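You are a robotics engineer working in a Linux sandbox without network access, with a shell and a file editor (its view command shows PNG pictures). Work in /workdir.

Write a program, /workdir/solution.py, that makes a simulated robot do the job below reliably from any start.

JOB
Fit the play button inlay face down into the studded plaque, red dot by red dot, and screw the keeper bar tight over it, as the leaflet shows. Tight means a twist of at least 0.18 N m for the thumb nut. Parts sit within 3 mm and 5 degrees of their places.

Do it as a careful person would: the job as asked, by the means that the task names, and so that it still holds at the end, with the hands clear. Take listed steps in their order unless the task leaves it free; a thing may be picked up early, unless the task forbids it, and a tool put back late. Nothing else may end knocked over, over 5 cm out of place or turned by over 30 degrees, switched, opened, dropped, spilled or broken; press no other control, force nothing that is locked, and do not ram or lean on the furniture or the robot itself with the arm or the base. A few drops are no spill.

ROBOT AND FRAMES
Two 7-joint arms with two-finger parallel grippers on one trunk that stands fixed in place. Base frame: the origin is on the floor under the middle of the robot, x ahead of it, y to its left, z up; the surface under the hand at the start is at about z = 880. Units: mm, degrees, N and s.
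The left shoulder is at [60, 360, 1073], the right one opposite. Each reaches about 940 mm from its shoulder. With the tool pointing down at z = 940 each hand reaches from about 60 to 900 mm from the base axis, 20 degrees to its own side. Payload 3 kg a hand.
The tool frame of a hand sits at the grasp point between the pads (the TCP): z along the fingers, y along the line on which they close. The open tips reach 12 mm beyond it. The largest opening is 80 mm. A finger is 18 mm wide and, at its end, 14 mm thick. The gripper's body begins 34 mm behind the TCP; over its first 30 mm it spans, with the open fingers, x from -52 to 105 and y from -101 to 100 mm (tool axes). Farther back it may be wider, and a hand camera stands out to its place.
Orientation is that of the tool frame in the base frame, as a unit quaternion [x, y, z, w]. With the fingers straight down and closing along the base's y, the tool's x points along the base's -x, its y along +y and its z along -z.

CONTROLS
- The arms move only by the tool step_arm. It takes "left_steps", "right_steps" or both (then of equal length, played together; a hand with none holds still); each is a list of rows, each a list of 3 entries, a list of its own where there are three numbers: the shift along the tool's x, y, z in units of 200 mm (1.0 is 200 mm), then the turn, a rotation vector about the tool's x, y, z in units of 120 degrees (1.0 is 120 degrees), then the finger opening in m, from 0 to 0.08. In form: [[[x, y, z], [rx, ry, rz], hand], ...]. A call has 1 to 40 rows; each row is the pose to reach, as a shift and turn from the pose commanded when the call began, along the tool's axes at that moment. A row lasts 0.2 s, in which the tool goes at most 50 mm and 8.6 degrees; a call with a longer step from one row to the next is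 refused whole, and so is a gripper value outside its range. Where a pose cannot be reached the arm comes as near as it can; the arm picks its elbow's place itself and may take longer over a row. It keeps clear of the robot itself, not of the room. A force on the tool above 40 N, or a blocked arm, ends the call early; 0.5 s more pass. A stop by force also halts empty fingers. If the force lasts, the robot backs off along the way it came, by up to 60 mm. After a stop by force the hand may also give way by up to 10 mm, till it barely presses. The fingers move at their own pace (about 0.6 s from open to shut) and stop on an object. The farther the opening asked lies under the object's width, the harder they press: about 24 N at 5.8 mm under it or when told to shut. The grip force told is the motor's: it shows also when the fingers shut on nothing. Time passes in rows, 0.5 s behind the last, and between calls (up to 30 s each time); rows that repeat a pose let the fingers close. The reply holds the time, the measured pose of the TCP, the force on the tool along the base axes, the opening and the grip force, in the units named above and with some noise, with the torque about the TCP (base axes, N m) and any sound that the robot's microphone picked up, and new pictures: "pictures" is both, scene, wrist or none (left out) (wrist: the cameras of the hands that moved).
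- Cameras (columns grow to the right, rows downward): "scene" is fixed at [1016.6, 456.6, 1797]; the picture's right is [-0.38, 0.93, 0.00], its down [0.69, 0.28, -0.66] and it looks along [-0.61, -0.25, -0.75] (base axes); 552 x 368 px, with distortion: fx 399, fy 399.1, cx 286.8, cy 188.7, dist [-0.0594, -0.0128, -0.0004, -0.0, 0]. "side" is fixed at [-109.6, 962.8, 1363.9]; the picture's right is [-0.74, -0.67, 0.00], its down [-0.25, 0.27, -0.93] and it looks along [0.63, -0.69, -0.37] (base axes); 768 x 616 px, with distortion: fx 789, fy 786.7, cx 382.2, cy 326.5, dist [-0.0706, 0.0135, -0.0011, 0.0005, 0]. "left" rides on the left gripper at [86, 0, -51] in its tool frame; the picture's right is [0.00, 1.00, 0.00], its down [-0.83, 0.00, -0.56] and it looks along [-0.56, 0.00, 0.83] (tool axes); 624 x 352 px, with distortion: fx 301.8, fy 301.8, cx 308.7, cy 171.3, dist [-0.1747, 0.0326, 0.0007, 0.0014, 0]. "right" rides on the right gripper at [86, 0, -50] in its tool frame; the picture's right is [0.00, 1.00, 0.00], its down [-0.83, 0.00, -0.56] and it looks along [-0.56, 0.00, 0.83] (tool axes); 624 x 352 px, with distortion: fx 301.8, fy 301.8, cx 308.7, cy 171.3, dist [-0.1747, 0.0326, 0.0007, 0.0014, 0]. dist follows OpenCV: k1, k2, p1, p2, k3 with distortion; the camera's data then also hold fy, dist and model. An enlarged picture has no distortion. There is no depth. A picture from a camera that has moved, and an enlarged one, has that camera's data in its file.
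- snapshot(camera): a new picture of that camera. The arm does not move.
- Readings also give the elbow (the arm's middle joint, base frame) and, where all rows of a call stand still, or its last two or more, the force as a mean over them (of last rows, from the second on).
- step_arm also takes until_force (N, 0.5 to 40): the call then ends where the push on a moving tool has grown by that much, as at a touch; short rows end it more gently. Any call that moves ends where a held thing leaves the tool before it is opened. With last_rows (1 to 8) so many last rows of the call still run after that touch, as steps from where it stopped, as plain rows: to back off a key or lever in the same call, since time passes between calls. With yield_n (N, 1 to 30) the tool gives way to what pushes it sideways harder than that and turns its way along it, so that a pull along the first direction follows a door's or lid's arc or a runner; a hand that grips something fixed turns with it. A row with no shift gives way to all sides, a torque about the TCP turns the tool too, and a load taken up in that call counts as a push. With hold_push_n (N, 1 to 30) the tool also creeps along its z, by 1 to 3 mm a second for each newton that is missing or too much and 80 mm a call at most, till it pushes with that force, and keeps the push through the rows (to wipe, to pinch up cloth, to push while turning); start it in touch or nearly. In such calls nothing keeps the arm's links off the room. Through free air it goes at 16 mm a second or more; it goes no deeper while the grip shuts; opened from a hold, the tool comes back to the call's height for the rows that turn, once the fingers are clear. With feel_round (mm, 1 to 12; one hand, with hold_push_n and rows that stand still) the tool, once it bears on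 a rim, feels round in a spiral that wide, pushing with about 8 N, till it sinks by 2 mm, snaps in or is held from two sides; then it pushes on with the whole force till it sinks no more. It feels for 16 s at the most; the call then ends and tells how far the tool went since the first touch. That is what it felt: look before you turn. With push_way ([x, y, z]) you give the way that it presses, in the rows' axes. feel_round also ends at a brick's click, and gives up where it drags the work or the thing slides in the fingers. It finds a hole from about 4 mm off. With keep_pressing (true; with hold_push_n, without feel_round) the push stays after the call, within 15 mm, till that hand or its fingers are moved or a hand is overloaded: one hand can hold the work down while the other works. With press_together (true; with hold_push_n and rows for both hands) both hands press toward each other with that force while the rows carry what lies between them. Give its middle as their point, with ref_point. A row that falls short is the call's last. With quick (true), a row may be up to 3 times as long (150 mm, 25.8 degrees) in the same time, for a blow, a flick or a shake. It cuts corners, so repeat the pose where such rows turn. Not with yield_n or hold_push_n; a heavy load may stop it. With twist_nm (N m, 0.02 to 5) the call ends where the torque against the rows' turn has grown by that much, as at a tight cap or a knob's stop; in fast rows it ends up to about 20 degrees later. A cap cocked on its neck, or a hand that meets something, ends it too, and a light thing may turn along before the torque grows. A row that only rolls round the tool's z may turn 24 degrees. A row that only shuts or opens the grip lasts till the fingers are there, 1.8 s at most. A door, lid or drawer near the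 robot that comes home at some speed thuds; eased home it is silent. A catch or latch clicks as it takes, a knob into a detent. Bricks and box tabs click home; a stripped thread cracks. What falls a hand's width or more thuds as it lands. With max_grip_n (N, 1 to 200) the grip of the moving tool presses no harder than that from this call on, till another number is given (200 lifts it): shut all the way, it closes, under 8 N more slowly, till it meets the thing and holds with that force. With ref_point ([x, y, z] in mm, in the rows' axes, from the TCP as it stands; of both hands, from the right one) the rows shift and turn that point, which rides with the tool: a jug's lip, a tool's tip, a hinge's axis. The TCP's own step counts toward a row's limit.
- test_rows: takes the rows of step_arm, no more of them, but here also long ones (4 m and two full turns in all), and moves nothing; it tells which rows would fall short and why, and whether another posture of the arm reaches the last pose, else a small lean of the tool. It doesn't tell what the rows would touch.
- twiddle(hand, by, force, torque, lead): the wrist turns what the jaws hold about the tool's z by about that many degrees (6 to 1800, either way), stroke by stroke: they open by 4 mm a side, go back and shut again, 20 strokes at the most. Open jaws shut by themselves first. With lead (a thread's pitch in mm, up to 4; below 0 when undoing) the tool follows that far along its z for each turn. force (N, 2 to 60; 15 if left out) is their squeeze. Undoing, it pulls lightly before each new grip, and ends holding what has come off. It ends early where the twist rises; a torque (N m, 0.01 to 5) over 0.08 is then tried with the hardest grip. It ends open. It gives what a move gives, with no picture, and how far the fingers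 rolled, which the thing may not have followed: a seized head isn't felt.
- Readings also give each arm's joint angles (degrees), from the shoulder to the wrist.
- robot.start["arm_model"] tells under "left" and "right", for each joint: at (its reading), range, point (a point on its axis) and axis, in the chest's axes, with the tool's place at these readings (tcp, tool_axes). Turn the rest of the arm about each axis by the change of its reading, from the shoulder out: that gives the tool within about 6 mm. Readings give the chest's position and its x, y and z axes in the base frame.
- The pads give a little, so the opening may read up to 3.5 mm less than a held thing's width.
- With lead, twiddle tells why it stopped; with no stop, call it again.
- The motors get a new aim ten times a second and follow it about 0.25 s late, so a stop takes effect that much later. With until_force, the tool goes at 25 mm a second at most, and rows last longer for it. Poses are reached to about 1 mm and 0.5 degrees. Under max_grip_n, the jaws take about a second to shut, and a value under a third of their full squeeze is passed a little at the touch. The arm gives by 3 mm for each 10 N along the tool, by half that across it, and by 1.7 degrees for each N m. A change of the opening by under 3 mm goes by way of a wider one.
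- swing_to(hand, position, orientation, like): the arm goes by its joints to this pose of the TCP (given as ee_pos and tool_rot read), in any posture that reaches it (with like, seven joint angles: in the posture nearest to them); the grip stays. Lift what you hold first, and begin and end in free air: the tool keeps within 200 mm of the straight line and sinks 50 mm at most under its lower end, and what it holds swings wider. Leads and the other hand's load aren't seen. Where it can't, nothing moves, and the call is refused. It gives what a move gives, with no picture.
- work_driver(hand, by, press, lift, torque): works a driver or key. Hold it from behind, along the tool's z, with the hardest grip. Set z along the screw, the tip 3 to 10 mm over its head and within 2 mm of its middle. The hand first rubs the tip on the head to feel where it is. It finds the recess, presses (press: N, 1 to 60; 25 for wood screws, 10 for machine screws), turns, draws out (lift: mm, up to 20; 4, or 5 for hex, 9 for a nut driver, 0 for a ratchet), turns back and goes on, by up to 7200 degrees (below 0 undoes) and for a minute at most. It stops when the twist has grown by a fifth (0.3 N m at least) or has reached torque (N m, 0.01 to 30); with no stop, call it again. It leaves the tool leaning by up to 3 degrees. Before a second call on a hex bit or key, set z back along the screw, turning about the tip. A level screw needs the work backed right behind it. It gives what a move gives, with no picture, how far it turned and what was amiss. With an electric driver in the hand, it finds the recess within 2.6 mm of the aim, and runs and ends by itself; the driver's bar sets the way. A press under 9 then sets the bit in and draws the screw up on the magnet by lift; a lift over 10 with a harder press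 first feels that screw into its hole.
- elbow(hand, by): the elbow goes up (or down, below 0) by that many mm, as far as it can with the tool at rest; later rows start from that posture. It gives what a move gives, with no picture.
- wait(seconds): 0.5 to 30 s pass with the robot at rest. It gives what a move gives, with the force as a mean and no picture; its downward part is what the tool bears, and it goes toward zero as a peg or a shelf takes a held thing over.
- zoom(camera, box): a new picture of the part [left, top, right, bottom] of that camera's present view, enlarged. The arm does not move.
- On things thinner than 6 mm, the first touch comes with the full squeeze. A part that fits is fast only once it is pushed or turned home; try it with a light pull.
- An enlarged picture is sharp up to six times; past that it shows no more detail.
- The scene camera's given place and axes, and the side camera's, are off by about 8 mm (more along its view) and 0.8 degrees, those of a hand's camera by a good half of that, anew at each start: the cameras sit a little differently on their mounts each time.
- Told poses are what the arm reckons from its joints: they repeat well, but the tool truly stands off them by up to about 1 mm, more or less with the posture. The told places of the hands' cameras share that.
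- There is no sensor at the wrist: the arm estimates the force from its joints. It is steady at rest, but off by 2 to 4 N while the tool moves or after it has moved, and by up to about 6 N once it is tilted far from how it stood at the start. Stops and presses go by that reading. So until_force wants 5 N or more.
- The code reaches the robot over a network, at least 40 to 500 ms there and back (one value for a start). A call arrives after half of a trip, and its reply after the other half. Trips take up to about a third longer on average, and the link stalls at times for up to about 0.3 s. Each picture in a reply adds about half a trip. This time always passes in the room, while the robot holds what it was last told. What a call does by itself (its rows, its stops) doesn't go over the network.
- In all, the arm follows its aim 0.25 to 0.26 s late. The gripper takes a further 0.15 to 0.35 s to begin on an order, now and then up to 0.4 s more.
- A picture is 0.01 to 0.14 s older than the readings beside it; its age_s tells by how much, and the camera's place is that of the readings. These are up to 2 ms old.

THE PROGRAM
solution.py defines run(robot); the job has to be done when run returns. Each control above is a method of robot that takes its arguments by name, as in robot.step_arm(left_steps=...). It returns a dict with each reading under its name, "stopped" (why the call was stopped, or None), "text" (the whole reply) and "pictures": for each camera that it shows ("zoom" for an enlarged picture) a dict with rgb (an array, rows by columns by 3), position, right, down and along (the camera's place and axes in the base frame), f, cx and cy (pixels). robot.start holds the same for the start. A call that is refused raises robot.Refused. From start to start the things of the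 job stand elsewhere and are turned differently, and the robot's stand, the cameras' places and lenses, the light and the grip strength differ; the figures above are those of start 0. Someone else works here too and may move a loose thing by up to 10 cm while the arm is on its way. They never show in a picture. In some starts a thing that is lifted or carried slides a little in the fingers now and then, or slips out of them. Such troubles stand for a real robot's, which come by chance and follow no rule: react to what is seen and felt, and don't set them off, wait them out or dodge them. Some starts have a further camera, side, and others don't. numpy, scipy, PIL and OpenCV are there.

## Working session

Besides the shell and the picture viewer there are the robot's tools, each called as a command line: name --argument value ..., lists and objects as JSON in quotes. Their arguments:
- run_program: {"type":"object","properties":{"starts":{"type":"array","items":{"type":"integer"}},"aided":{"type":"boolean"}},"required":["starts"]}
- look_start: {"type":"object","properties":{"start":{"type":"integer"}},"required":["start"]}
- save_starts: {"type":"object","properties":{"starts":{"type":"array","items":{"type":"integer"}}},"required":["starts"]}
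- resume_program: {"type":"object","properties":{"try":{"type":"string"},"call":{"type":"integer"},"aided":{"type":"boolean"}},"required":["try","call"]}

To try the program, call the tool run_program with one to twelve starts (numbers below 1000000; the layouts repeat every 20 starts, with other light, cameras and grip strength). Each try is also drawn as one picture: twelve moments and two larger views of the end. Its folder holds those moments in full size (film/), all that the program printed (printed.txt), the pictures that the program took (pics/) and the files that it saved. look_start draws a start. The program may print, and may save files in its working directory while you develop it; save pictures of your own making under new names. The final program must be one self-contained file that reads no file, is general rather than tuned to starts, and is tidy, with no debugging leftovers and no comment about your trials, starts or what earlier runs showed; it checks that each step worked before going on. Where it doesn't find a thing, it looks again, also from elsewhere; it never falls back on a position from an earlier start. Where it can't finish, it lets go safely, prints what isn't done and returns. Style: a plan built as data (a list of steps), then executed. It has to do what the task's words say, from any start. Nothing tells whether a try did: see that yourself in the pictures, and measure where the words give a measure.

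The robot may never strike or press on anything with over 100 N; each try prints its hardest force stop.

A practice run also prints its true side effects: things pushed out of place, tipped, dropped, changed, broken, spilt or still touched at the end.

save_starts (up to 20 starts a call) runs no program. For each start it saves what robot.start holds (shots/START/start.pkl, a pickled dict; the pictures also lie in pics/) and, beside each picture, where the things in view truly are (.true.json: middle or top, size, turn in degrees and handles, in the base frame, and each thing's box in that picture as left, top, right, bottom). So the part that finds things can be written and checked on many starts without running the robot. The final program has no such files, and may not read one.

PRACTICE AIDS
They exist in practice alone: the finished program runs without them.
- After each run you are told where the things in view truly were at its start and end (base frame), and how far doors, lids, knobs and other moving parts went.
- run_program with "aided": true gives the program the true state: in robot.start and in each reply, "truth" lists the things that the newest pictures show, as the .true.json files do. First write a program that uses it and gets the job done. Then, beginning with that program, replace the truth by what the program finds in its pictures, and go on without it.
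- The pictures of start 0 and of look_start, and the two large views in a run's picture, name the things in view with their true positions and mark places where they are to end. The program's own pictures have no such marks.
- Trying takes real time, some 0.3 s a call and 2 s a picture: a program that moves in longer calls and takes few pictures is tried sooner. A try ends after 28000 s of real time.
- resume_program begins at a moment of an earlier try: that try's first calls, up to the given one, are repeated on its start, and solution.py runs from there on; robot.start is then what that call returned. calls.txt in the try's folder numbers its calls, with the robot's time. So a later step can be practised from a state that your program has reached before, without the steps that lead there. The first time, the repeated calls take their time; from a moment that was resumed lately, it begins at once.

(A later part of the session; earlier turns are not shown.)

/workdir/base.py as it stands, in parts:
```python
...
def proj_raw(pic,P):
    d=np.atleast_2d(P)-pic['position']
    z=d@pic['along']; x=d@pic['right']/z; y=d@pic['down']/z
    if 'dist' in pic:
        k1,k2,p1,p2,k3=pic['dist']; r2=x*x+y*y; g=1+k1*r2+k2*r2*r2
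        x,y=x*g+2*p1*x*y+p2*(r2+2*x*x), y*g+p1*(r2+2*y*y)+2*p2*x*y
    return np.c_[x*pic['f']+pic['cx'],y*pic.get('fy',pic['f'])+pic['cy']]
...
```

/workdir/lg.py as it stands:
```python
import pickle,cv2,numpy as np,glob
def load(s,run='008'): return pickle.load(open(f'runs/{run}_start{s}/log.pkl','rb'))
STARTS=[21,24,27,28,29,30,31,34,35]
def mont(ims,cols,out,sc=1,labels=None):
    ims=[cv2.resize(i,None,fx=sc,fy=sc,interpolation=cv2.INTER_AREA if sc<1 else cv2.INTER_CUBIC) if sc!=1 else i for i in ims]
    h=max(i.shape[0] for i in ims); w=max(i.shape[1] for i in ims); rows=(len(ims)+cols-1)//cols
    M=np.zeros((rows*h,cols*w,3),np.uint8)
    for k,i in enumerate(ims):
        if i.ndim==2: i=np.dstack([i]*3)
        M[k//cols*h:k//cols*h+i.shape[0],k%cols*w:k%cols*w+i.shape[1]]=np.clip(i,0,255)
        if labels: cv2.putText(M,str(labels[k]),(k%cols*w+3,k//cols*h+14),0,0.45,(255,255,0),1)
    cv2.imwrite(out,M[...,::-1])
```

View /workdir/v/a.png

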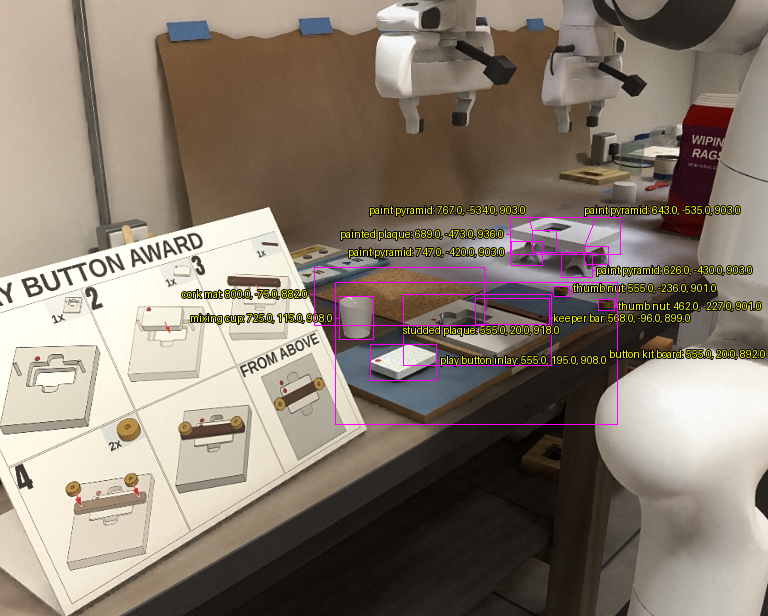

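```bash
cd /workdir; cat > see.py <<'E'
from dataclasses import dataclass, field
from itertools import product

import cv2
import numpy as np
from scipy.spatial.transform import Rotation

X, Y, Z = np.eye(3)


# ---------------------------------------------------------------- geometry

def turn(axis, degrees):
    return cv2.Rodrigues(np.radians(degrees) * np.asarray(axis, float))[0]


def rotvec(R):
    return Rotation.from_matrix(R).as_rotvec(degrees=True)


def pose(at=(0, 0, 0), R=np.eye(3)):
    T = np.eye(4)
    T[:3, :3], T[:3, 3] = R, at
    return T


def carry(T, points):
    return np.asarray(points, float) @ T[:3, :3].T + T[:3, 3]


def unit(v):
    return v / np.maximum(np.linalg.norm(v, axis=-1, keepdims=True), 1e-9)


def heading(v):
    return np.degrees(np.arctan2(v[1], v[0]))


def tilt(T):
    return np.degrees(np.arccos(np.clip(T[2, 2], -1, 1)))


inv, norm = np.linalg.inv, np.linalg.norm


# ---------------------------------------------------------------- shapes

def rim(half_x, half_y, radius, at, face=1, wall=True, step=3.0):
    """Points along a rounded rectangle: place, outward normal, and the normals
    of the two faces that meet there (the edge shows if either face does)."""
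    points, normals = [], []
    for quarter in range(4):
        a, b = (half_x, half_y) if quarter % 2 == 0 else (half_y, half_x)
        n = int(round(2 * (b - radius) / step))
        m = int(round(radius * np.pi / 2 / step))
        along = ((np.arange(n) + 0.5) / max(n, 1) * 2 - 1) * (b - radius)
        angle = np.r_[np.zeros(n), (np.arange(m) + 0.5) / max(m, 1) * np.pi / 2]
        out = np.c_[np.cos(angle), np.sin(angle), 0 * angle]
        core = np.c_[np.full(n + m, a - radius), np.r_[along, np.full(m, b - radius)], 0 * angle]
        R = turn(Z, 90 * quarter)
        points.append((core + radius * out) @ R.T + at)
        normals.append(out @ R.T)
    points, normals = np.vstack(points), np.vstack(normals)
    flat = np.tile(face * Z, (len(points), 1))
    return np.stack([points, normals, flat, normals if wall else flat], axis=1)


def ring(radius, at, face=1, wall=False, n=16):
    return rim(radius, radius, radius, at, face, wall, 2 * np.pi * radius / n)


def only(edges, test):
    return edges[test(*np.abs(edges[:, 0].T))]


def patch(half_x, half_y, at=(0, 0, 0), step=2.0):
    xs, ys = (np.linspace(-h, h, int(2 * h / step) + 1) for h in (half_x, half_y))
    return np.array([(x, y, 0) for x in xs for y in ys]) + at


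STUDS = np.array([[0, -57, 27], [0, 57, 27]], float)
PLAQUE_OUTSIDE = np.vstack([
    rim(89, 73, 2, (-25, 0, 0), step=5),
    only(rim(45, 14, 8, (0, 0, 0), wall=False), lambda x, y, z: x > 30),
    ring(4.5, (36, 32, 0), n=24)])
PLAQUE_POCKET = np.vstack([
    only(rim(27.8, 42.8, 5, (0, 0, 0), wall=False), lambda x, y, z: y > 16),
    rim(21, 36, 7, (0, 0, -10), wall=False)])
PLAQUE_STUDS = np.vstack([ring(2, stud, n=8) for stud in STUDS])
BOARD_EDGES = rim(110, 260, 0, (-25, 0, -19), step=8)

INLAY_EDGES = np.vstack([
    rim(27, 42, 4, (0, 0, 6)), rim(27, 42, 4, (0, 0, -6), -1, step=6), ring(4.5, (18, 32, 6), n=24)])
BAR_EDGES = np.vstack(
    [rim(70, 10, 4, (0, 0, 4.5 * f), f, step=4) for f in (1, -1)]
    + [ring(3.8, (x, 0, 4.5 * f), f) for x in (-57, 57) for f in (1, -1)])
NUT_EDGES = np.vstack([
    ring(12.7, (0, 0, 6.5), 1, True, 40), ring(12.7, (0, 0, -3.5), -1, True, 40),
    ring(3.3, (0, 0, 6.5), n=20), ring(3.3, (0, 0, -6.5), -1, n=20), ring(7.5, (0, 0, -6.5), -1, n=24)])


# ---------------------------------------------------------------- pictures

class View:
    """A picture of a hand's camera. `mount` is that camera's correction, shared by its views."""

    def __init__(self, picture, mount):
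        self.rgb = np.asarray(picture["rgb"], np.float32)
        self.told = pose(picture["position"], np.array([picture[k] for k in ("right", "down", "along")]).T)
        self.mount = mount
        self.focal = np.array([picture["f"], picture.get("fy", picture["f"])])
        self.middle = np.array([picture["cx"], picture["cy"]]) - 0.5
        self.bend = picture.get("dist", (0, 0))[:2]
        self.blockers = []
        self.tensors = {}

    @property
    def camera(self):
        return self.told @ self.mount

    def project(self, points):
        camera = self.camera
        local = (points - camera[:3, 3]) @ camera[:3, :3]
        xy = local[..., :2] / np.maximum(local[..., 2:], 1)
        r2 = np.minimum((xy ** 2).sum(-1, keepdims=True), 2.5)
        return xy * (1 + self.bend[0] * r2 + self.bend[1] * r2 ** 2) * self.focal + self.middle

    def inside(self, pixels, margin=3):
        return ((pixels > margin) & (pixels < np.array(self.rgb.shape[1::-1]) - 1 - margin)).all(-1)

    def unblocked(self, points):
        """Which points are not behind one of the boxes (pose, half size) in `blockers`."""
        free = np.ones(len(points), bool)
        for box, half in self.blockers:
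            back = inv(box)
            eye = carry(back, self.camera[:3, 3])
            ray = carry(back, points) - eye + 1e-9
            a, b = (-half - eye) / ray, (half - eye) / ray
            enter, leave = np.minimum(a, b).max(1), np.maximum(a, b).min(1)
            free &= (enter > leave) | (enter > 0.995) | (leave < 0)
        return free

    def tensor(self, blur):
        blur = 2 ** (round(2 * np.log2(np.clip(blur, 1, 8))) / 2)
        if blur not in self.tensors:
            self.tensors[blur] = edge_tensor(self.rgb, blur)
        return self.tensors[blur]


def sample(image, pixels):
    pixels = pixels.astype(np.float32)
    return cv2.remap(image, pixels[..., 0], pixels[..., 1], cv2.INTER_LINEAR, borderMode=cv2.BORDER_REPLICATE)


def edge_tensor(rgb, blur):
    """Per pixel: the squared colour contrast, and its direction as a doubled angle."""
    smooth = cv2.GaussianBlur(rgb, (0, 0), blur)
    grey = smooth.mean(2, keepdims=True)
    level = cv2.GaussianBlur(grey, (0, 0), 4 * blur)[..., None] + 15
    colour = grey + 2.5 * (smooth - grey)
    gy, gx = (g * blur / level for g in np.gradient(colour, axis=(0, 1)))
    parts = [gx * gx + gy * gy, gx * gx - gy * gy, 2 * gx * gy]
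    return np.dstack([p.mean(2) for p in parts]).astype(np.float32)


FAINT = 0.02


def read_edges(view, edges, T, reach):
    """Look for the model's edges within `reach` mm of where pose T puts them.
    Gives the points, the way each is measured, its miss in mm, a weight and its support."""
    camera = view.camera
    points = carry(T, edges[:, 0])
    out, face, wall = (edges[:, k] @ T[:3, :3].T for k in (1, 2, 3))
    ray = unit(points - camera[:3, 3])
    pixels = view.project(points)
    shown = (np.minimum((face * ray).sum(1), (wall * ray).sum(1)) < -0.12) & view.inside(pixels)
    shown &= view.unblocked(points)
    if shown.sum() < 8:
        return np.zeros((0, 3)), np.zeros((0, 3)), np.zeros(0), np.zeros(0), np.zeros(0)
    points, pixels, ray = points[shown], pixels[shown], ray[shown]
    way = unit(np.cross(np.cross(face, out)[shown], ray))
    tangent = unit(view.project(points + 0.1 * np.cross(face, out)[shown]) - pixels)
    normal = tangent[:, ::-1] * (1, -1)
    scale = ((view.project(points + way) - pixels) * normal).sum(1)
    density = np.median(np.abs(scale))
    offsets = np.linspace(-1, 1, 21) * max(reach, 2 / density)
    tensor = sample(view.tensor(density * max(reach / 10, 0.2)),
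                    pixels[:, None] + (scale[:, None] * offsets)[..., None] * normal[:, None])
    across = (tensor[..., 1] * (normal[:, :1] ** 2 - normal[:, 1:] ** 2)
              + tensor[..., 2] * 2 * normal[:, :1] * normal[:, 1:])
    clear = np.maximum(across, 0) / (tensor[..., 0] + FAINT ** 2)
    strength = np.sqrt(np.maximum(across, 0))
    before, here, after = strength[:, :-2], strength[:, 1:-1], strength[:, 2:]
    merit = ((here >= before) & (here > after)) * clear[:, 1:-1] * here ** 0.3
    merit *= np.exp(-(offsets[1:-1] / offsets[-1]) ** 2)
    rows, k = np.arange(len(points)), merit.argmax(1)
    a, b, c = before[rows, k], here[rows, k], after[rows, k]
    miss = offsets[k + 1] + np.clip(0.5 * (a - c) / np.minimum(a - 2 * b + c, -1e-9), -1, 1) * (offsets[1] - offsets[0])
    weight = clear[rows, k + 1] * (merit[rows, k] > 0)
    support = weight * np.exp(-0.5 * (miss / max(0.35, 1 / density, reach / 5)) ** 2)
    return points, way, miss, weight, support


@dataclass
class Fit:
    pose: np.ndarray
    score: float
    quality: float


def refine(views, edges, T, reaches, slack, prior=None, mount_slack=None):
    """Move pose T till the edges lie on those in the views. `slack` holds how far it may stray from
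    `prior` along and about the prior's axes (mm, degrees). With `mount_slack` the camera is fitted too."""
    prior = T if prior is None else prior
    axes, mount = prior[:3, :3], views[0].mount
    stiff = np.r_[slack, np.full(6, 1e-4) if mount_slack is None else mount_slack] ** -2.0
    for reach in reaches:
        rows, misses, weights = [], [], []
        for view in views:
            points, way, miss, weight, _ = read_edges(view, edges, T, reach)
            camera = view.camera
            rows.append(np.hstack([
                way @ axes, np.radians(np.cross(points - T[:3, 3], way)) @ axes,
                -way @ camera[:3, :3], -np.radians(np.cross(points - camera[:3, 3], way)) @ camera[:3, :3]]))
            misses.append(miss)
            weights.append(weight)
        J, miss, weight = np.vstack(rows), np.concatenate(misses), np.concatenate(weights)
        local = inv(prior) @ T
        strayed = np.r_[local[:3, 3], rotvec(local[:3, :3]), mount[:3, 3], rotvec(mount[:3, :3])]
        if mount_slack is None:
            strayed[6:] = 0
        step = np.zeros(12)
        for width in (reach / 2, reach / 4, reach / 6):
            w = weight / (1 + ((miss - J @ step) / width) ** 2) / (0.4 + reach / 2) ** 2
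            step = np.linalg.solve(J.T @ (J * w[:, None]) + np.diag(stiff), J.T @ (w * miss) - stiff * strayed)
        T = pose(T[:3, 3] + axes @ step[:3], turn(axes @ step[3:6], 1) @ T[:3, :3])
        if mount_slack is not None:
            mount[:] = mount @ pose(step[6:9], turn(step[9:], 1))
    supports = [read_edges(view, edges, T, reaches[-1])[4] for view in views]
    return Fit(T, sum((s - 0.3).sum() for s in supports), min(s.mean() if len(s) else 0 for s in supports))


def best_fit(views, edges, guesses, slack):
    rough = [(refine(views, edges, T, (4, 2.5), slack), T) for T in guesses]
    rough.sort(key=lambda pair: -pair[0].score)
    fine = [refine(views, edges, fit.pose, (2, 1.5, 1, 1), slack, T) for fit, T in rough[:8]]
    return max(fine, key=lambda fit: fit.score)
E
cat > t1.py <<'E'
from lg import *; from see import *
import time
def overlay(v,edges,T,sc=1):
    im=np.clip(v.rgb*1.3,0,255).astype(np.uint8).copy()
    if sc!=1: im=cv2.resize(im,None,fx=sc,fy=sc,interpolation=cv2.INTER_CUBIC)
    P,_,m,w,s=read_edges(v,edges,T,1)
    for a,q in zip(v.project(P),s): cv2.circle(im,tuple(((a+.5)*sc-.5).round().astype(int).tolist()),2,(0,255,0) if q>.4 else (255,0,255),-1)
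    return im
PL=np.vstack([PLAQUE_OUTSIDE,PLAQUE_POCKET,PLAQUE_STUDS])
def calib(L,T):
    M={};P={}
    for side in('left','right'):
        m=M[side]=np.eye(4); V=[View(p,m) for p in L if p['tag']=='plq' and p['side']==side]
        c=np.array(T['studded plaque'][0]['centre']); T0=pose([c[0]+25,c[1],914])
        f=refine(V,PL,T0,(7,6,4,3,2,1.5,1,1),[20,20,.7,.1,.1,5],mount_slack=[3,3,3,.4,.4,.4]); P[side]=(f,V)
    return M,P
if __name__=='__main__':
    ims=[]
    for s in STARTS:
        L,T,S=load(s); t=time.time(); M,P=calib(L,T)
        for side in M:
            f,V=P[side]; print(s,side[0],f.pose[:3,3].round(2),rotvec(f.pose[:3,:3]).round(2),'q',round(f.quality,2),M[side][:3,3].round(1),rotvec(M[side][:3,:3]).round(2),round(time.time()-t,1))
        if s in(21,27): ims+=[overlay(v,PL,f.pose) for v in V]
    mont(ims,3,'v/a.png')
E
python t1.py
```

```text
21 l [530.58  19.6  914.24] [-0.   -0.01  0.12] q 0.87 [ 0.  -2.7  8.4] [ 0.22 -0.3   0.11] 0.9
21 r [530.32  19.03 914.16] [0.01 0.04 0.28] q 0.85 [ 1.  -0.7 -0. ] [-0.14  0.11 -0.21] 0.9
24 l [581.46  20.15 914.34] [-0.01 -0.06  0.19] q 0.83 [-0.7 -1.5  2.8] [-0.1  -0.03 -0.1 ] 0.9
24 r [580.32  20.87 914.21] [-0.03 -0.01  0.28] q 0.86 [-2.3 -2.8  5.6] [ 0.16 -0.7   0.34] 0.9
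27 l [680.83 -29.83 914.29] [ 0.01 -0.02 -0.25] q 0.85 [-2.3 -2.9  2.4] [ 0.33 -0.21  0.18] 1.0
27 r [680.13 -28.51 914.52] [ 0.02  0.   -0.09] q 0.85 [ 0.9 -0.3  5.1] [-0.03  0.11  0.  ] 1.0
28 l [629.39 -29.57 913.54] [ 0.01  0.03 -0.02] q 0.84 [-5.8  4.4 -5.2] [-0.08  0.74 -0.38] 1.1
28 r [629.99 -31.52 914.26] [ 0.02  0.03 -0.01] q 0.86 [-1.1 -0.1 -1.7] [-0.43 -0.13 -0.41] 1.1
29 l [530.88  70.24 914.13] [-0.    0.01 -0.1 ] q 0.88 [-1.7  2.3 -6.5] [-0.6   0.28  0.08] 0.7
29 r [529.89  70.79 914.02] [ 0.01  0.03 -0.15] q 0.87 [-2.6 -1.7  0.4] [-0.02  0.28 -0.28] 0.7
30 l [480.77  70.   913.62] [ 0.02  0.03 -0.06] q 0.84 [ 0.7 -0.2 10. ] [-0.13 -0.04  0.02] 0.8
30 r [478.31  68.68 913.76] [-0.    0.03  0.47] q 0.31 [-2.  -2.5  4.4] [ 0.32 -0.14  0.05] 0.8
31 l [529.54 -30.14 913.69] [0.01 0.02 0.13] q 0.88 [-3.9  0.7 -2. ] [0.  0.4 0.2] 0.8
31 r [531.13 -30.79 913.54] [-0.    0.03  0.19] q 0.87 [-0.8  2.2  1.3] [0.16 0.11 0.04] 0.8
34 l [680.66 -29.57 913.73] [-0.01  0.04  0.41] q 0.86 [-2.5  0.9 -3. ] [-0.05 -0.29 -0.29] 0.8
34 r [680.11 -28.99 914.02] [ 0.03  0.06 -0.17] q 0.85 [1.3 0.8 5.5] [ 0.09 -0.26  0.43] 0.8
35 l [629.41  69.41 913.83] [-0.    0.02  0.09] q 0.88 [ 1.8  3.  -3.5] [0.02 0.06 0.29] 0.9
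35 r [630.31  69.16 913.88] [ 0.02  0.03 -0.4 ] q 0.83 [ 3.6 -0.6  8.3] [ 0.41 -0.14  0.24] 0.9
```

View /workdir/v/a.png

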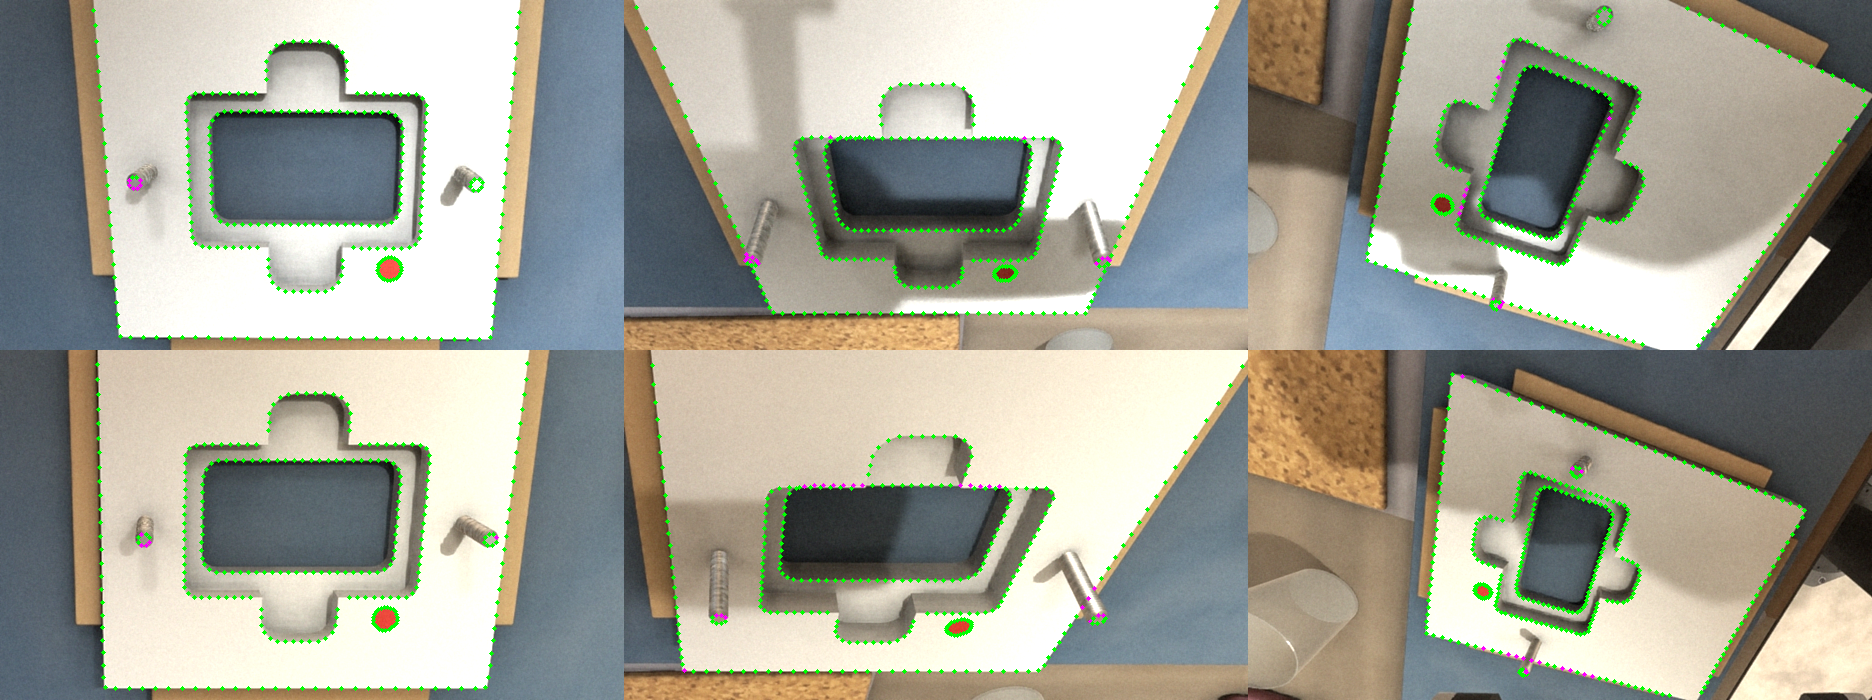

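```bash
cd /workdir; cat > t2.py <<'E'
from t1 import *
import os
def calib2(L,T):
    M={};P={}
    for side in('left','right'):
        c=np.array(T['studded plaque'][0]['centre']); T0=pose([c[0]+25,c[1],914])
        m=M[side]=np.eye(4); V=[View(p,m) for p in L if p['tag']=='plq' and p['side']==side]
        for g in [0*X,8*Z,-8*Z,5*X,-5*X,5*Y,-5*Y]:
            m[:]=pose(g)
            f=refine(V,PL,T0,(9,7,6,4,3,2,1.5,1,1),[20,20,.7,.1,.1,5],mount_slack=[3,3,5,.4,.4,.4]); P[side]=f.pose
            if f.quality>.7: break
        else: print('fail')
    return M,P
def data():
    if os.path.exists('cal.pkl'): C=pickle.load(open('cal.pkl','rb'))
    else:
        C={s:calib2(*load(s)[:2]) for s in STARTS}; pickle.dump(C,open('cal.pkl','wb'))
    for s in STARTS:
        L,T,S=load(s); M,P=C[s]
        for i,p in enumerate(L):
            if p['tag'].endswith('first'):
                yield s,p['tag'].split()[0],p['true'],[View(q,M[q['side']]) for q in L[i:i+2]],(L[i+2] if i+2<len(L) and 'held' in L[i+2]['tag'] else None),M[p['side']]
def guesses(kind,c,yaw):
    if kind=='nut': return [pose(c,turn(Z,a)@turn(Y,t)) for t in(0,25,50,75,105,130,155,180) for a in(range(0,360,45) if 0<t<180 else [0])]
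    if kind=='bar': return [pose(c+turn(Z,yaw)@Y*d,turn(Z,yaw)@turn(X,t)) for t in(0,30,60,90,120,150) for d in(-3,0,3)]
    return [pose(c,turn(Z,yaw))]
if __name__=='__main__':
    ims={'nut':[],'bar':[],'inlay':[]}; rng=np.random.default_rng(0); out=[]
    for s,kind,t,V,held,m in data():
        E={'nut':NUT_EDGES,'bar':BAR_EDGES,'inlay':INLAY_EDGES}[kind]; t0=time.time()
        c=np.array(t['centre']); yaw=0 if kind=='inlay' else t['yaw']
        f=best_fit(V,E,guesses(kind,c+rng.normal(0,1.5,3),yaw+rng.normal(0,2)),[8,8,8,25,25,15])
        print(s,kind,t['tilt'],(f.pose[:3,3]-c).round(1),'tilt',tilt(f.pose).round(1),'q',round(f.quality,2),'sc',round(f.score),round(time.time()-t0,1))
        out.append((s,kind,f.pose))
        for v in V:
            im=overlay(v,E,f.pose); ims[kind].append(im[:,137:487] if kind=='nut' else im)
    pickle.dump(out,open('fits.pkl','wb'))
    mont(ims['nut'],9,'v/a.png',.6); mont(ims['bar'][:12]+ims['inlay'][:4],4,'v/b.png',.75)
E
python t2.py
```

```text
21 inlay 0 [0.3 0.  0.1] tilt 0.4 q 0.8 sc 118 0.2
21 nut 39 [ 0.4 -0.8  0.5] tilt 43.0 q 0.63 sc 59 0.7
21 nut 0 [ 0.4 -0.9  0.6] tilt 1.9 q 0.77 sc 71 0.7
21 bar 90 [ 0.1 -1.   0.8] tilt 89.7 q 0.68 sc 87 0.3
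24 inlay 0 [1.5 0.2 0.1] tilt 0.8 q 0.79 sc 114 0.2
24 nut 42 [0.5 0.7 0.2] tilt 40.4 q 0.65 sc 67 0.7
24 nut 0 [0.4 1.  0.7] tilt 2.2 q 0.74 sc 72 0.7
24 bar 0 [-0.2  0.9  0.1] tilt 1.1 q 0.81 sc 121 0.4
27 inlay 0 [ 0.6  0.4 -0.1] tilt 0.3 q 0.73 sc 123 0.3
27 nut 0 [-0.1  1.4  1. ] tilt 1.6 q 0.76 sc 77 0.7
27 nut 40 [0.  1.4 0.3] tilt 38.6 q 0.85 sc 80 0.7
27 bar 0 [-0.   1.6  0.6] tilt 0.6 q 0.7 sc 142 0.4
28 inlay 0 [-1.1  0.2 -0.7] tilt 0.4 q 0.73 sc 115 0.2
28 nut 0 [-0.4 -1.8  0.7] tilt 1.6 q 0.71 sc 66 0.7
28 nut 0 [-0.3 -1.5  0.9] tilt 1.5 q 0.81 sc 76 0.8
28 bar 0 [-0.  -1.5  0.4] tilt 0.4 q 0.88 sc 156 0.4
29 inlay 0 [0.7 0.2 0.5] tilt 0.4 q 0.8 sc 117 0.2
29 nut 56 [-0.2 -1.   0.8] tilt 122.2 q 0.43 sc 29 0.7
29 nut 0 [-0.1  0.7  0.6] tilt 1.7 q 0.81 sc 75 0.8
29 bar 0 [-0.2  0.9  0.4] tilt 0.3 q 0.87 sc 153 0.4
30 inlay 0 [ 0.7  0.2 -0.3] tilt 0.6 q 0.79 sc 113 0.2
30 nut 4 [0.1 0.8 0.4] tilt 3.7 q 0.79 sc 71 0.6
30 nut 0 [0.1 1.2 0.8] tilt 2.5 q 0.8 sc 71 0.6
30 bar 0 [0.  1.2 0.9] tilt 178.3 q 0.84 sc 141 0.3
31 inlay 0 [-0.3 -0.2 -0. ] tilt 0.4 q 0.8 sc 116 0.2
31 nut 0 [ 1.2 -0.6  0. ] tilt 2.6 q 0.81 sc 72 0.6
31 nut 180 [ 0.8 -0.5  0.1] tilt 179.1 q 0.75 sc 92 0.9
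31 bar 51 [ 1.2 -0.  -1.1] tilt 50.0 q 0.78 sc 156 0.4
34 inlay 0 [ 0.7 -0.1 -0.8] tilt 0.2 q 0.7 sc 115 0.2
34 nut 0 [0.2 1.  0.5] tilt 1.7 q 0.77 sc 77 0.7
34 nut 180 [0.2 0.8 0.7] tilt 179.1 q 0.73 sc 86 0.6
34 bar 0 [0.1 1.  0.4] tilt 0.8 q 0.61 sc 128 0.3
35 inlay 0 [-0.4 -0.6 -0.3] tilt 0.2 q 0.8 sc 116 0.2
35 nut 0 [ 0.4 -0.5 -0.3] tilt 1.5 q 0.71 sc 71 0.7
35 nut 0 [ 0.5 -0.4 -0.1] tilt 1.8 q 0.71 sc 73 0.6
35 bar 0 [ 0.7 -0.7 -1. ] tilt 4.4 q 0.67 sc 106 0.3
```

View /workdir/v/a.png

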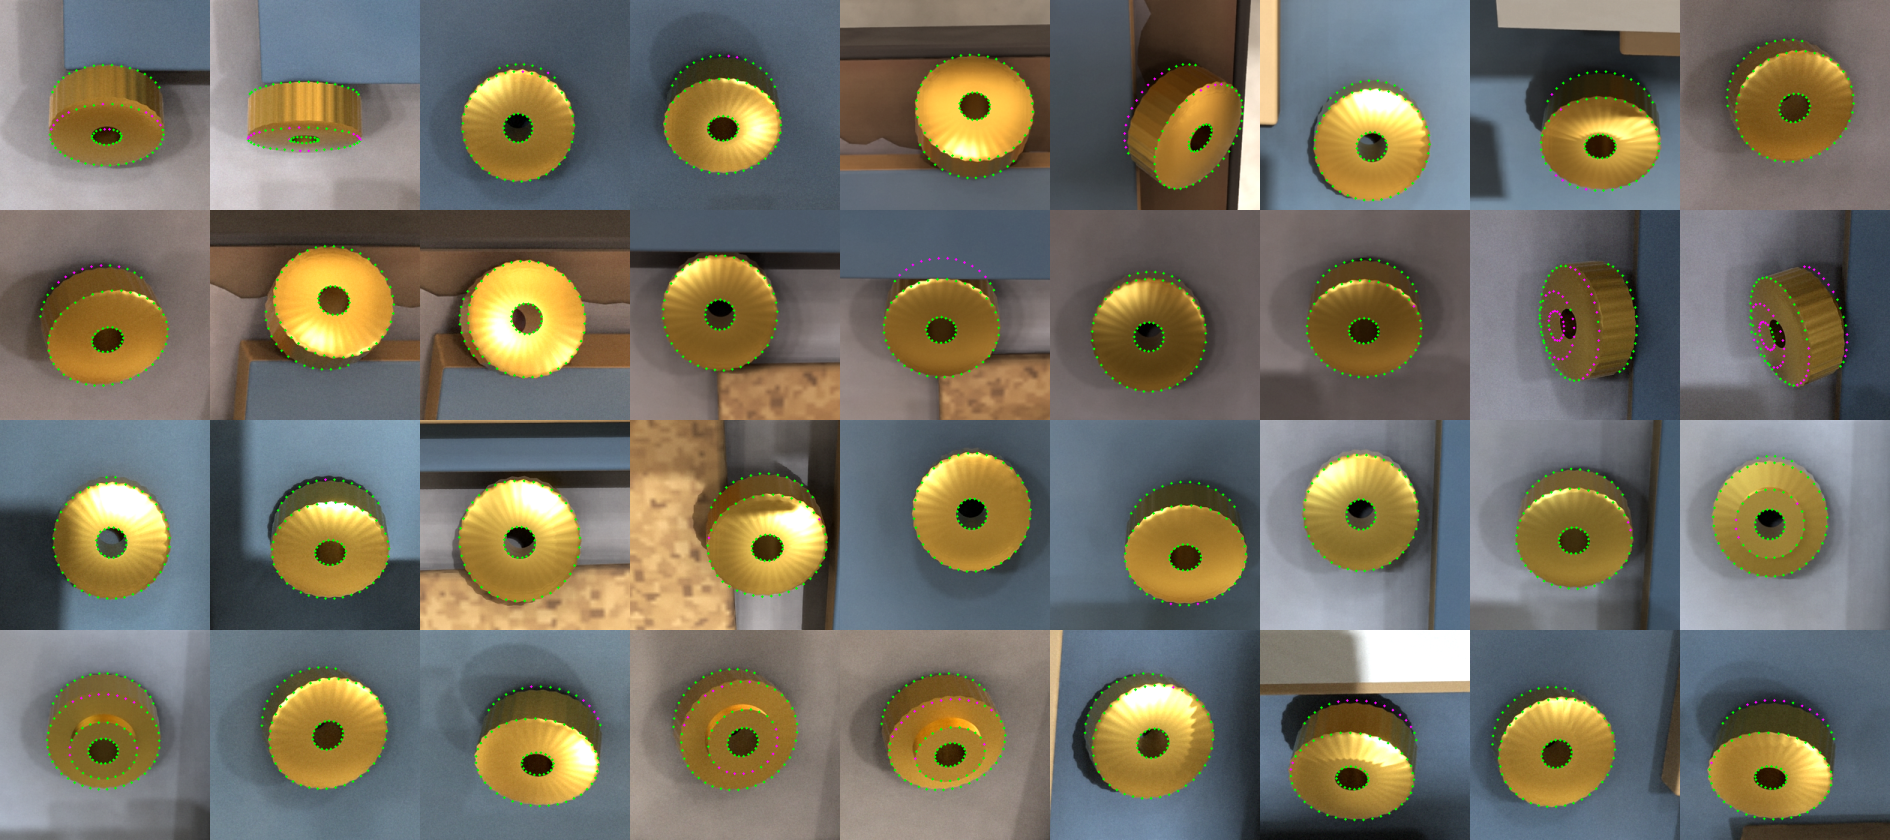

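```bash
cd /workdir; cat > t3.py <<'E'
from t2 import *
F=pickle.load(open('fits.pkl','rb')); D=[(d,f[2]) for d,f in zip(data(),F)]
def nut(R=12.7,lo=-3.5,h=3.3,c=7.5,cz=-6.5): return np.vstack([ring(R,(0,0,6.5),1,True,40),ring(R,(0,0,lo),-1,True,40),ring(h,(0,0,6.5),n=20),ring(h,(0,0,cz),-1,n=20),ring(c,(0,0,cz),-1,n=24)])
def bar(L=70,W=10,r=4,H=4.5,h=3.8,hx=57): return np.vstack([rim(L,W,r,(0,0,H*f),f,step=2) for f in(1,-1)]+[ring(h,(x,0,H*f),f) for x in(-hx,hx) for f in(1,-1)])
def inl(a=27,b=42,r=4,lo=-6,dr=4.5,dx=18,dy=32): return np.vstack([rim(a,b,r,(0,0,6),step=2),rim(a,b,r,(0,0,lo),-1,step=4),ring(dr,(dx,dy,6),n=24)])
def plq(px=27.8,py=42.8,pr=5,wx=21,wy=36,wr=7,wz=-10,nx=45,ny=14,nr=8,dr=4.5): return np.vstack([rim(89,73,2,(-25,0,0),step=5),only(rim(nx,ny,nr,(0,0,0),wall=False),lambda x,y,z:x>30),ring(dr,(36,32,0),n=24),only(rim(px,py,pr,(0,0,0),wall=False),lambda x,y,z:y>16),rim(wx,wy,wr,(0,0,wz),wall=False)])
import inspect
C=pickle.load(open('cal.pkl','rb'))
for kind,fn in(('nut',nut),('bar',bar),('inlay',inl),('plq',plq)):
    par={k:v.default for k,v in inspect.signature(fn).parameters.items()}
    if kind=='plq': items=[([View(p,C[s][0][sd]) for p in load(s)[0] if p['tag']=='plq' and p['side']==sd],C[s][1][sd]) for s,sd in((21,'left'),(24,'right'),(29,'right'),(31,'left'))]
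    else: items=[(d[3],T) for d,T in D if d[1]==kind and not(d[0]==29 and d[2]['tilt']==56) and not (d[0]==35 and kind=='bar')]
    for rnd in range(3):
        E=fn(**par); items=[(V,refine(V,E,T,(1.5,1,1),[8,8,8,25,25,15] if kind!='plq' else [5,5,.1,.01,.01,1]).pose) for V,T in items]
        def sc(par):
            E=fn(**par); r=[read_edges(v,E,T,1) for V,T in items for v in V]
            return np.concatenate([x[3]*np.exp(-.5*(x[2]/.2)**2) for x in r]).mean()
        for k in par:
            vals=par[k]+np.array([-1,-.5,-.25,-.1,0,.1,.25,.5,1]); par[k]=round(float(vals[np.argmax([sc({**par,k:v}) for v in vals])]),2)
        print(kind,par,round(sc(par),3),np.round([tilt(T) for V,T in items],1))
E
python t3.py
```

```text
nut {'R': 12.7, 'lo': -3.0, 'h': 3.3, 'c': 7.5, 'cz': -6.6} 0.676 [ 42.9   1.7  40.3   2.    1.7  38.8   1.5   1.2   1.6   3.9   2.6   2.4
 179.1   1.6 179.    1.4   1.8]
nut {'R': 12.8, 'lo': -2.5, 'h': 3.3, 'c': 7.5, 'cz': -6.7} 0.728 [ 40.9   1.3  40.7   1.3   1.2  39.3   1.4   1.1   1.3   3.5   2.1   1.7
 179.8   1.2 179.8   1.2   1.5]
nut {'R': 12.8, 'lo': -2.4, 'h': 3.3, 'c': 7.5, 'cz': -6.6} 0.748 [ 39.4   0.5  41.5   0.6   0.3  39.8   0.7   0.8   0.4   3.2   0.8   0.8
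 179.4   0.4 179.3   0.6   0.7]
bar {'L': 70.0, 'W': 9.9, 'r': 4.0, 'H': 4.5, 'h': 3.7, 'hx': 57.1} 0.683 [ 89.7   0.6   0.5   0.4   0.2 178.   50.    0.7]
bar {'L': 70.0, 'W': 9.9, 'r': 4.1, 'H': 4.5, 'h': 3.7, 'hx': 57.1} 0.704 [ 89.8   1.6   0.7   0.3   0.3 178.7  49.4   0.8]
bar {'L': 70.0, 'W': 9.9, 'r': 4.1, 'H': 4.5, 'h': 3.7, 'hx': 57.1} 0.704 [ 89.9   1.6   0.7   0.3   0.3 178.7  49.4   0.8]
inlay {'a': 27.0, 'b': 42.0, 'r': 4.1, 'lo': -5.5, 'dr': 3.5, 'dx': 18.1, 'dy': 32.1} 0.773 [0.4 0.8 0.2 0.4 0.4 0.6 0.4 0.2 0.2]
inlay {'a': 27.0, 'b': 42.0, 'r': 4.1, 'lo': -5.5, 'dr': 3.5, 'dx': 18.1, 'dy': 32.1} 0.776 [0.4 0.8 0.2 0.5 0.5 0.6 0.4 0.1 0.2]
inlay {'a': 27.0, 'b': 42.0, 'r': 4.1, 'lo': -5.5, 'dr': 3.5, 'dx': 18.1, 'dy': 32.1} 0.776 [0.4 0.8 0.2 0.5 0.5 0.6 0.4 0.1 0.2]
plq {'px': 27.8, 'py': 42.8, 'pr': 4.5, 'wx': 20.9, 'wy': 36.0, 'wr': 6.5, 'wz': -10.1, 'nx': 44.9, 'ny': 13.9, 'nr': 8.0, 'dr': 4.4} 0.826 [0. 0. 0. 0.]
plq {'px': 27.8, 'py': 42.8, 'pr': 4.4, 'wx': 20.9, 'wy': 36.0, 'wr': 6.25, 'wz': -10.1, 'nx': 44.9, 'ny': 13.9, 'nr': 8.0, 'dr': 4.4} 0.829 [0. 0. 0. 0.]
plq {'px': 27.7, 'py': 42.8, 'pr': 4.3, 'wx': 20.9, 'wy': 35.9, 'wr': 6.0, 'wz': -10.1, 'nx': 44.9, 'ny': 13.9, 'nr': 8.0, 'dr': 4.4} 0.832 [0. 0. 0. 0.]
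```

```bash
cd /workdir; python - <<'E'
import re
s=open('see.py').read()
s=s.replace("ring(12.7, (0, 0, 6.5), 1, True, 40), ring(12.7, (0, 0, -3.5), -1, True, 40)","ring(12.8, (0, 0, 6.5), 1, True, 40), ring(12.8, (0, 0, -2.5), -1, True, 40)")
s=s.replace("rim(70, 10, 4,","rim(70, 9.9, 4,").replace("ring(3.8,","ring(3.7,").replace("rim(27.8, 42.8, 5,","rim(27.8, 42.8, 4.5,").replace("rim(21, 36, 7,","rim(21, 36, 6,").replace("rim(27, 42, 4, (0, 0, -6)","rim(27, 42, 4, (0, 0, -5.5)")
open('see.py','w').write(s)
E
python t2.py | grep -v inlay | awk '{print}' | grep -E "bar|nut (39|4|56|180)"
```

```text
21 nut 39 [ 0.2 -0.8  0.3] tilt 39.4 q 0.75 sc 74 0.7
21 bar 90 [ 0.1 -1.1  0.9] tilt 89.8 q 0.68 sc 88 0.3
24 nut 42 [0.6 0.7 0.2] tilt 41.4 q 0.79 sc 80 0.7
24 bar 0 [-0.2  0.9  0.3] tilt 1.4 q 0.78 sc 117 0.3
27 nut 40 [0.2 1.3 0.2] tilt 39.6 q 0.87 sc 84 0.7
27 bar 0 [-0.1  1.6  0.8] tilt 0.7 q 0.7 sc 150 0.4
28 bar 0 [-0.1 -1.5  0.5] tilt 0.3 q 0.88 sc 159 0.3
29 nut 56 [-0.5 -1.6  2.2] tilt 123.2 q 0.51 sc 45 0.7
29 bar 0 [-0.2  0.9  0.5] tilt 0.2 q 0.86 sc 157 0.4
30 nut 4 [0.1 0.6 0.3] tilt 3.0 q 0.85 sc 77 0.8
30 bar 0 [-0.   1.2  1. ] tilt 1.2 q 0.84 sc 144 0.3
31 nut 180 [ 0.9 -0.6  0.2] tilt 179.8 q 0.85 sc 103 0.7
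31 bar 51 [ 1.2 -0.  -1.1] tilt 49.4 q 0.79 sc 159 0.3
34 nut 180 [0.3 0.9 0.9] tilt 179.5 q 0.83 sc 110 0.7
34 bar 0 [0.  1.  0.6] tilt 0.6 q 0.6 sc 134 0.4
35 bar 0 [ 0.6 -0.8 -0.8] tilt 5.7 q 0.63 sc 105 0.3
```

View /workdir/v/b.png

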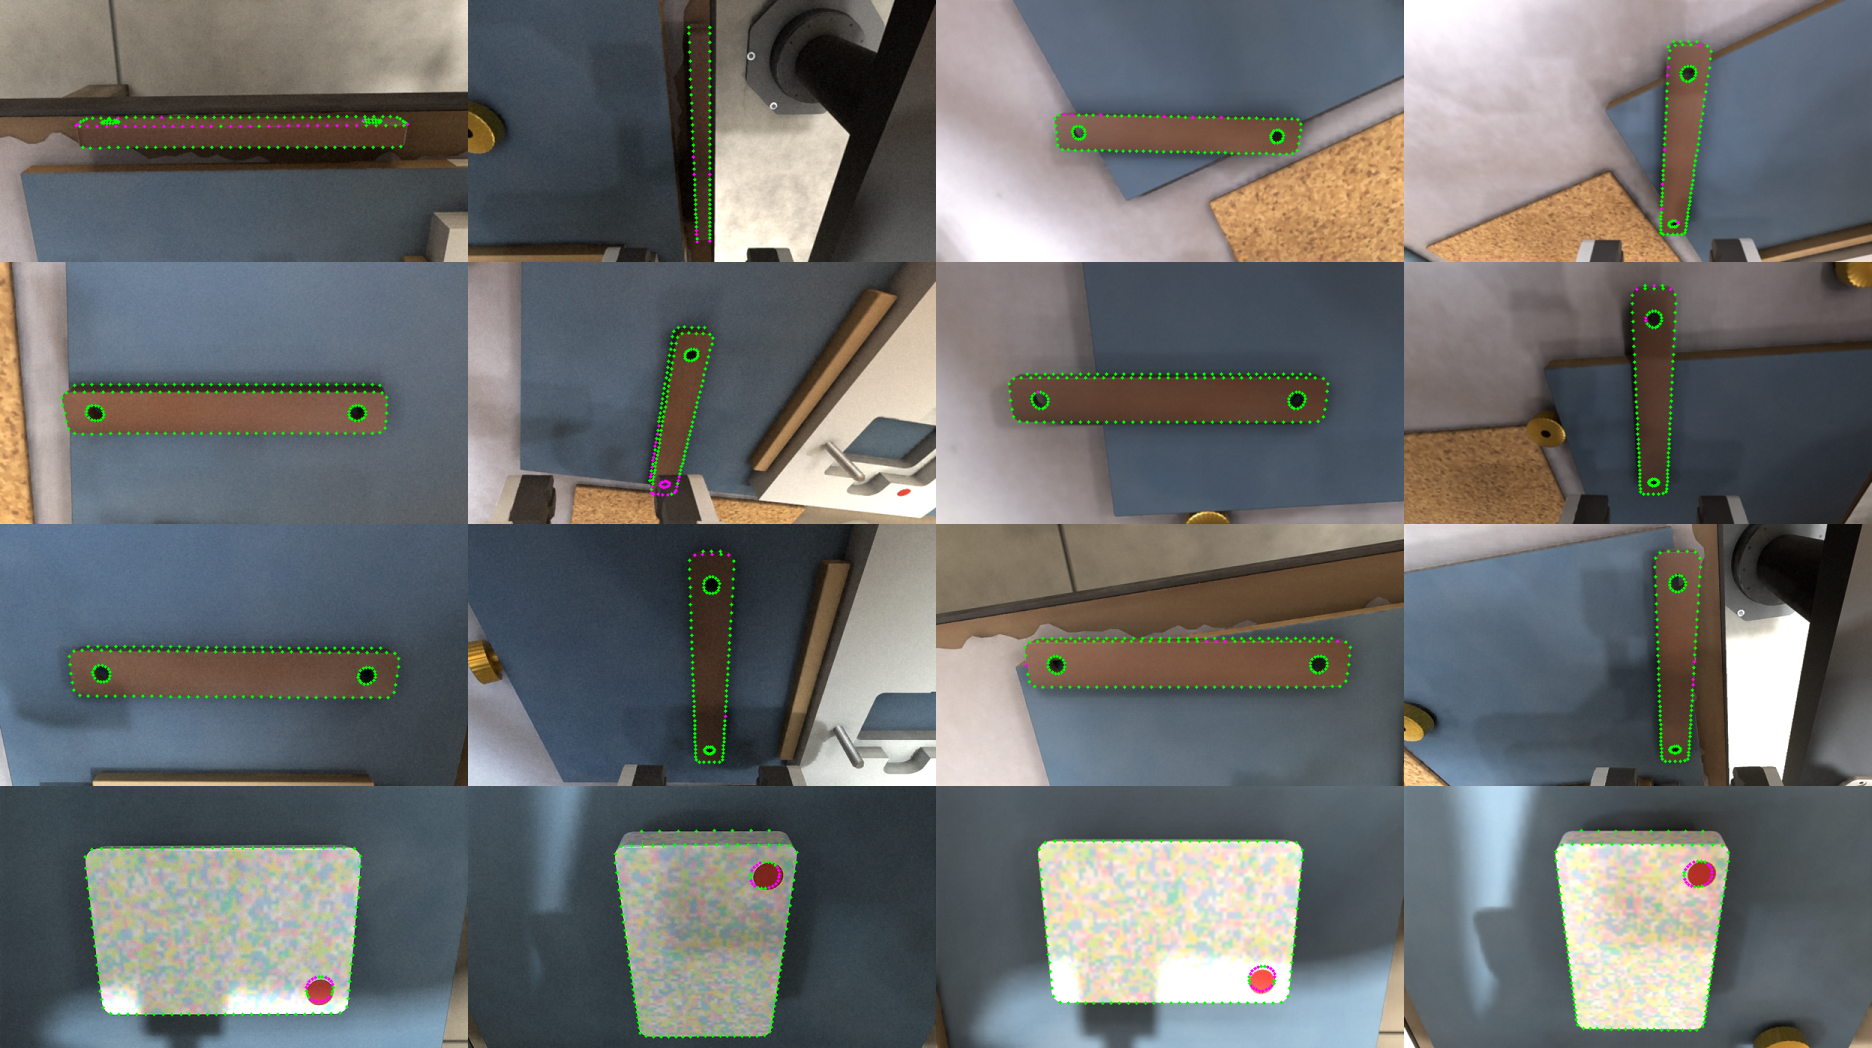

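```bash
cd /workdir; sed -i 's/dr=4.5,dx=18,dy=32/dr=4.5,dx=19,dy=33/; s/for kind,fn in((.nut.,nut),(.bar.,bar),(.inlay.,inl),(.plq.,plq))/for kind,fn in(("inlay",inl),)/' t3.py; python t3.py; cat > t4.py <<'E'
from t2 import *
for s,kind,t,V,held,m in data():
    if s==29 and t['tilt']==56:
        c=np.array(t['centre'])
        r=[(refine(V,NUT_EDGES,T,(4,2.5),[8,8,8,25,25,15]),T) for T in guesses('nut',c,0)]
        r.sort(key=lambda x:-x[0].score)
        for f,T in r[:14]:
            g=refine(V,NUT_EDGES,f.pose,(2,1.5,1,1),[8,8,8,25,25,15],T)
            print(round(f.score),tilt(T).round(),tilt(f.pose).round(),'->',round(g.score),tilt(g.pose).round(),(g.pose[:3,3]-c).round(1))
        g=refine(V,NUT_EDGES,pose(c,turn(X,56)),(2,1.5,1,1),[8,8,8,25,25,15]); print(g.score,g.quality,tilt(g.pose))
E
python t4.py
```

```text
inlay {'a': 27.0, 'b': 42.0, 'r': 4.1, 'lo': -5.5, 'dr': 3.5, 'dx': 18.75, 'dy': 33.0} 0.76 [0.4 0.8 0.3 0.4 0.5 0.6 0.4 0.3 0.2]
inlay {'a': 27.0, 'b': 42.0, 'r': 4.1, 'lo': -5.5, 'dr': 3.5, 'dx': 19.0, 'dy': 33.0} 0.773 [0.3 0.8 0.3 0.5 0.4 0.6 0.4 0.2 0.2]
inlay {'a': 27.0, 'b': 42.0, 'r': 4.1, 'lo': -5.5, 'dr': 3.5, 'dx': 19.1, 'dy': 33.0} 0.773 [0.3 0.8 0.3 0.5 0.4 0.6 0.4 0.2 0.2]
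81 50.0 57.0 -> 71 57.0 [-0.6  1.6  0.2]
49 130.0 123.0 -> 44 123.0 [-0.5 -1.6  2.2]
13 105.0 116.0 -> 44 123.0 [-0.5 -1.6  2.2]
8 50.0 55.0 -> 4 56.0 [ 0.3 -0.4 -1.5]
6 155.0 151.0 -> 6 152.0 [-0.6 -0.3  1.1]
5 50.0 43.0 -> 8 43.0 [ 0.6 -1.3  2.3]
4 130.0 135.0 -> 9 132.0 [-0.3  1.4  1.7]
2 25.0 22.0 -> 2 25.0 [ 0.3 -1.1 -0.1]
1 75.0 77.0 -> 10 77.0 [ 1.6 -0.8 -1.5]
0 105.0 112.0 -> 5 111.0 [-1.2  0.6  0.2]
-1 155.0 147.0 -> -1 149.0 [-0.8  0.7  0.9]
-2 130.0 128.0 -> 7 128.0 [-3.2  0.4  5.7]
-2 75.0 65.0 -> 0 64.0 [ 1.6  0.8 -4.3]
-2 50.0 54.0 -> 7 52.0 [ 1.  -1.  -5.4]
71.17681161044578 0.7471050740835973 56.808228243200084
```

```bash
cd /workdir; cat > t4.py <<'E'
from t2 import *
F=pickle.load(open('fits.pkl','rb'))
for (s,kind,t,V,held,m),f in zip(data(),F):
    if kind=='inlay':
        g=np.stack(np.meshgrid(np.arange(8,28,.1),np.arange(22,42,.1),[6],indexing='ij'),-1)[:,:,0]
        for v in V[:1]:
            im=sample(v.rgb,v.project(carry(f[2],g))); r=(im[...,0]-im[...,1])/(im.sum(2)+1)
            m=r>np.percentile(r,95)/2; print(s,g[m].mean(0).round(2),np.sqrt(m.sum()*.01/np.pi).round(2))
E
python t4.py
```

```text
21 [19.2  32.15  6.  ] 4.46
24 [19.2  31.99  6.  ] 4.34
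27 [19.22 31.91  6.  ] 4.36
28 [19.26 31.94  6.  ] 4.28
29 [19.07 32.05  6.  ] 4.34
30 [19.   32.16  6.  ] 4.38
31 [19.01 32.17  6.  ] 4.36
34 [19.28 31.89  6.  ] 4.38
35 [19.18 32.1   6.  ] 4.35
```

```bash
cd /workdir; sed -i 's/ring(4.5, (18, 32, 6), n=24)/ring(4.4, (19.1, 32, 6), n=24)/' see.py; cat > t5.py <<'E'
from t2 import *
C=pickle.load(open('cal.pkl','rb')); ims=[]
for s in (21,27,28,30,31,34):
    L,T,S=load(s); M,P=C[s]; p=[p for p in L if p['tag']=='search' and p['side']=='right'][0]; v=View(p,M['right'])
    g=np.stack(np.meshgrid(np.arange(-190,200,1.5),np.arange(-420,150,1.5),[-15],indexing='ij'),-1)[:,:,0]
    im=sample(v.rgb,v.project(carry(P['right'],g)))
    white=np.median(sample(v.rgb,v.project(carry(P['right'],patch(20,50,(-85,0,0))))[None])[0],0)
    l=np.log(cv2.GaussianBlur(im,(0,0),1)*white.mean()/white+5)
    ye=(l[...,0]+l[...,1])/2-l[...,2]; re=l[...,0]-l[...,1]
    ims+=[im*1.4,ye*170,re*400,(re-.35*ye)*700]
    print(s,white)
mont(ims,4,'v/a.png')
E
python t5.py
```

```text
21 [152.9336  147.97266 139.03125]
27 [182.98828 170.01367 150.74219]
28 [157.76465 150.46875 143.9375 ]
30 [162.15625 158.67383 149.92773]
31 [168.29297 177.375   177.78027]
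34 [181.88672 181.52734 174.9375 ]
```

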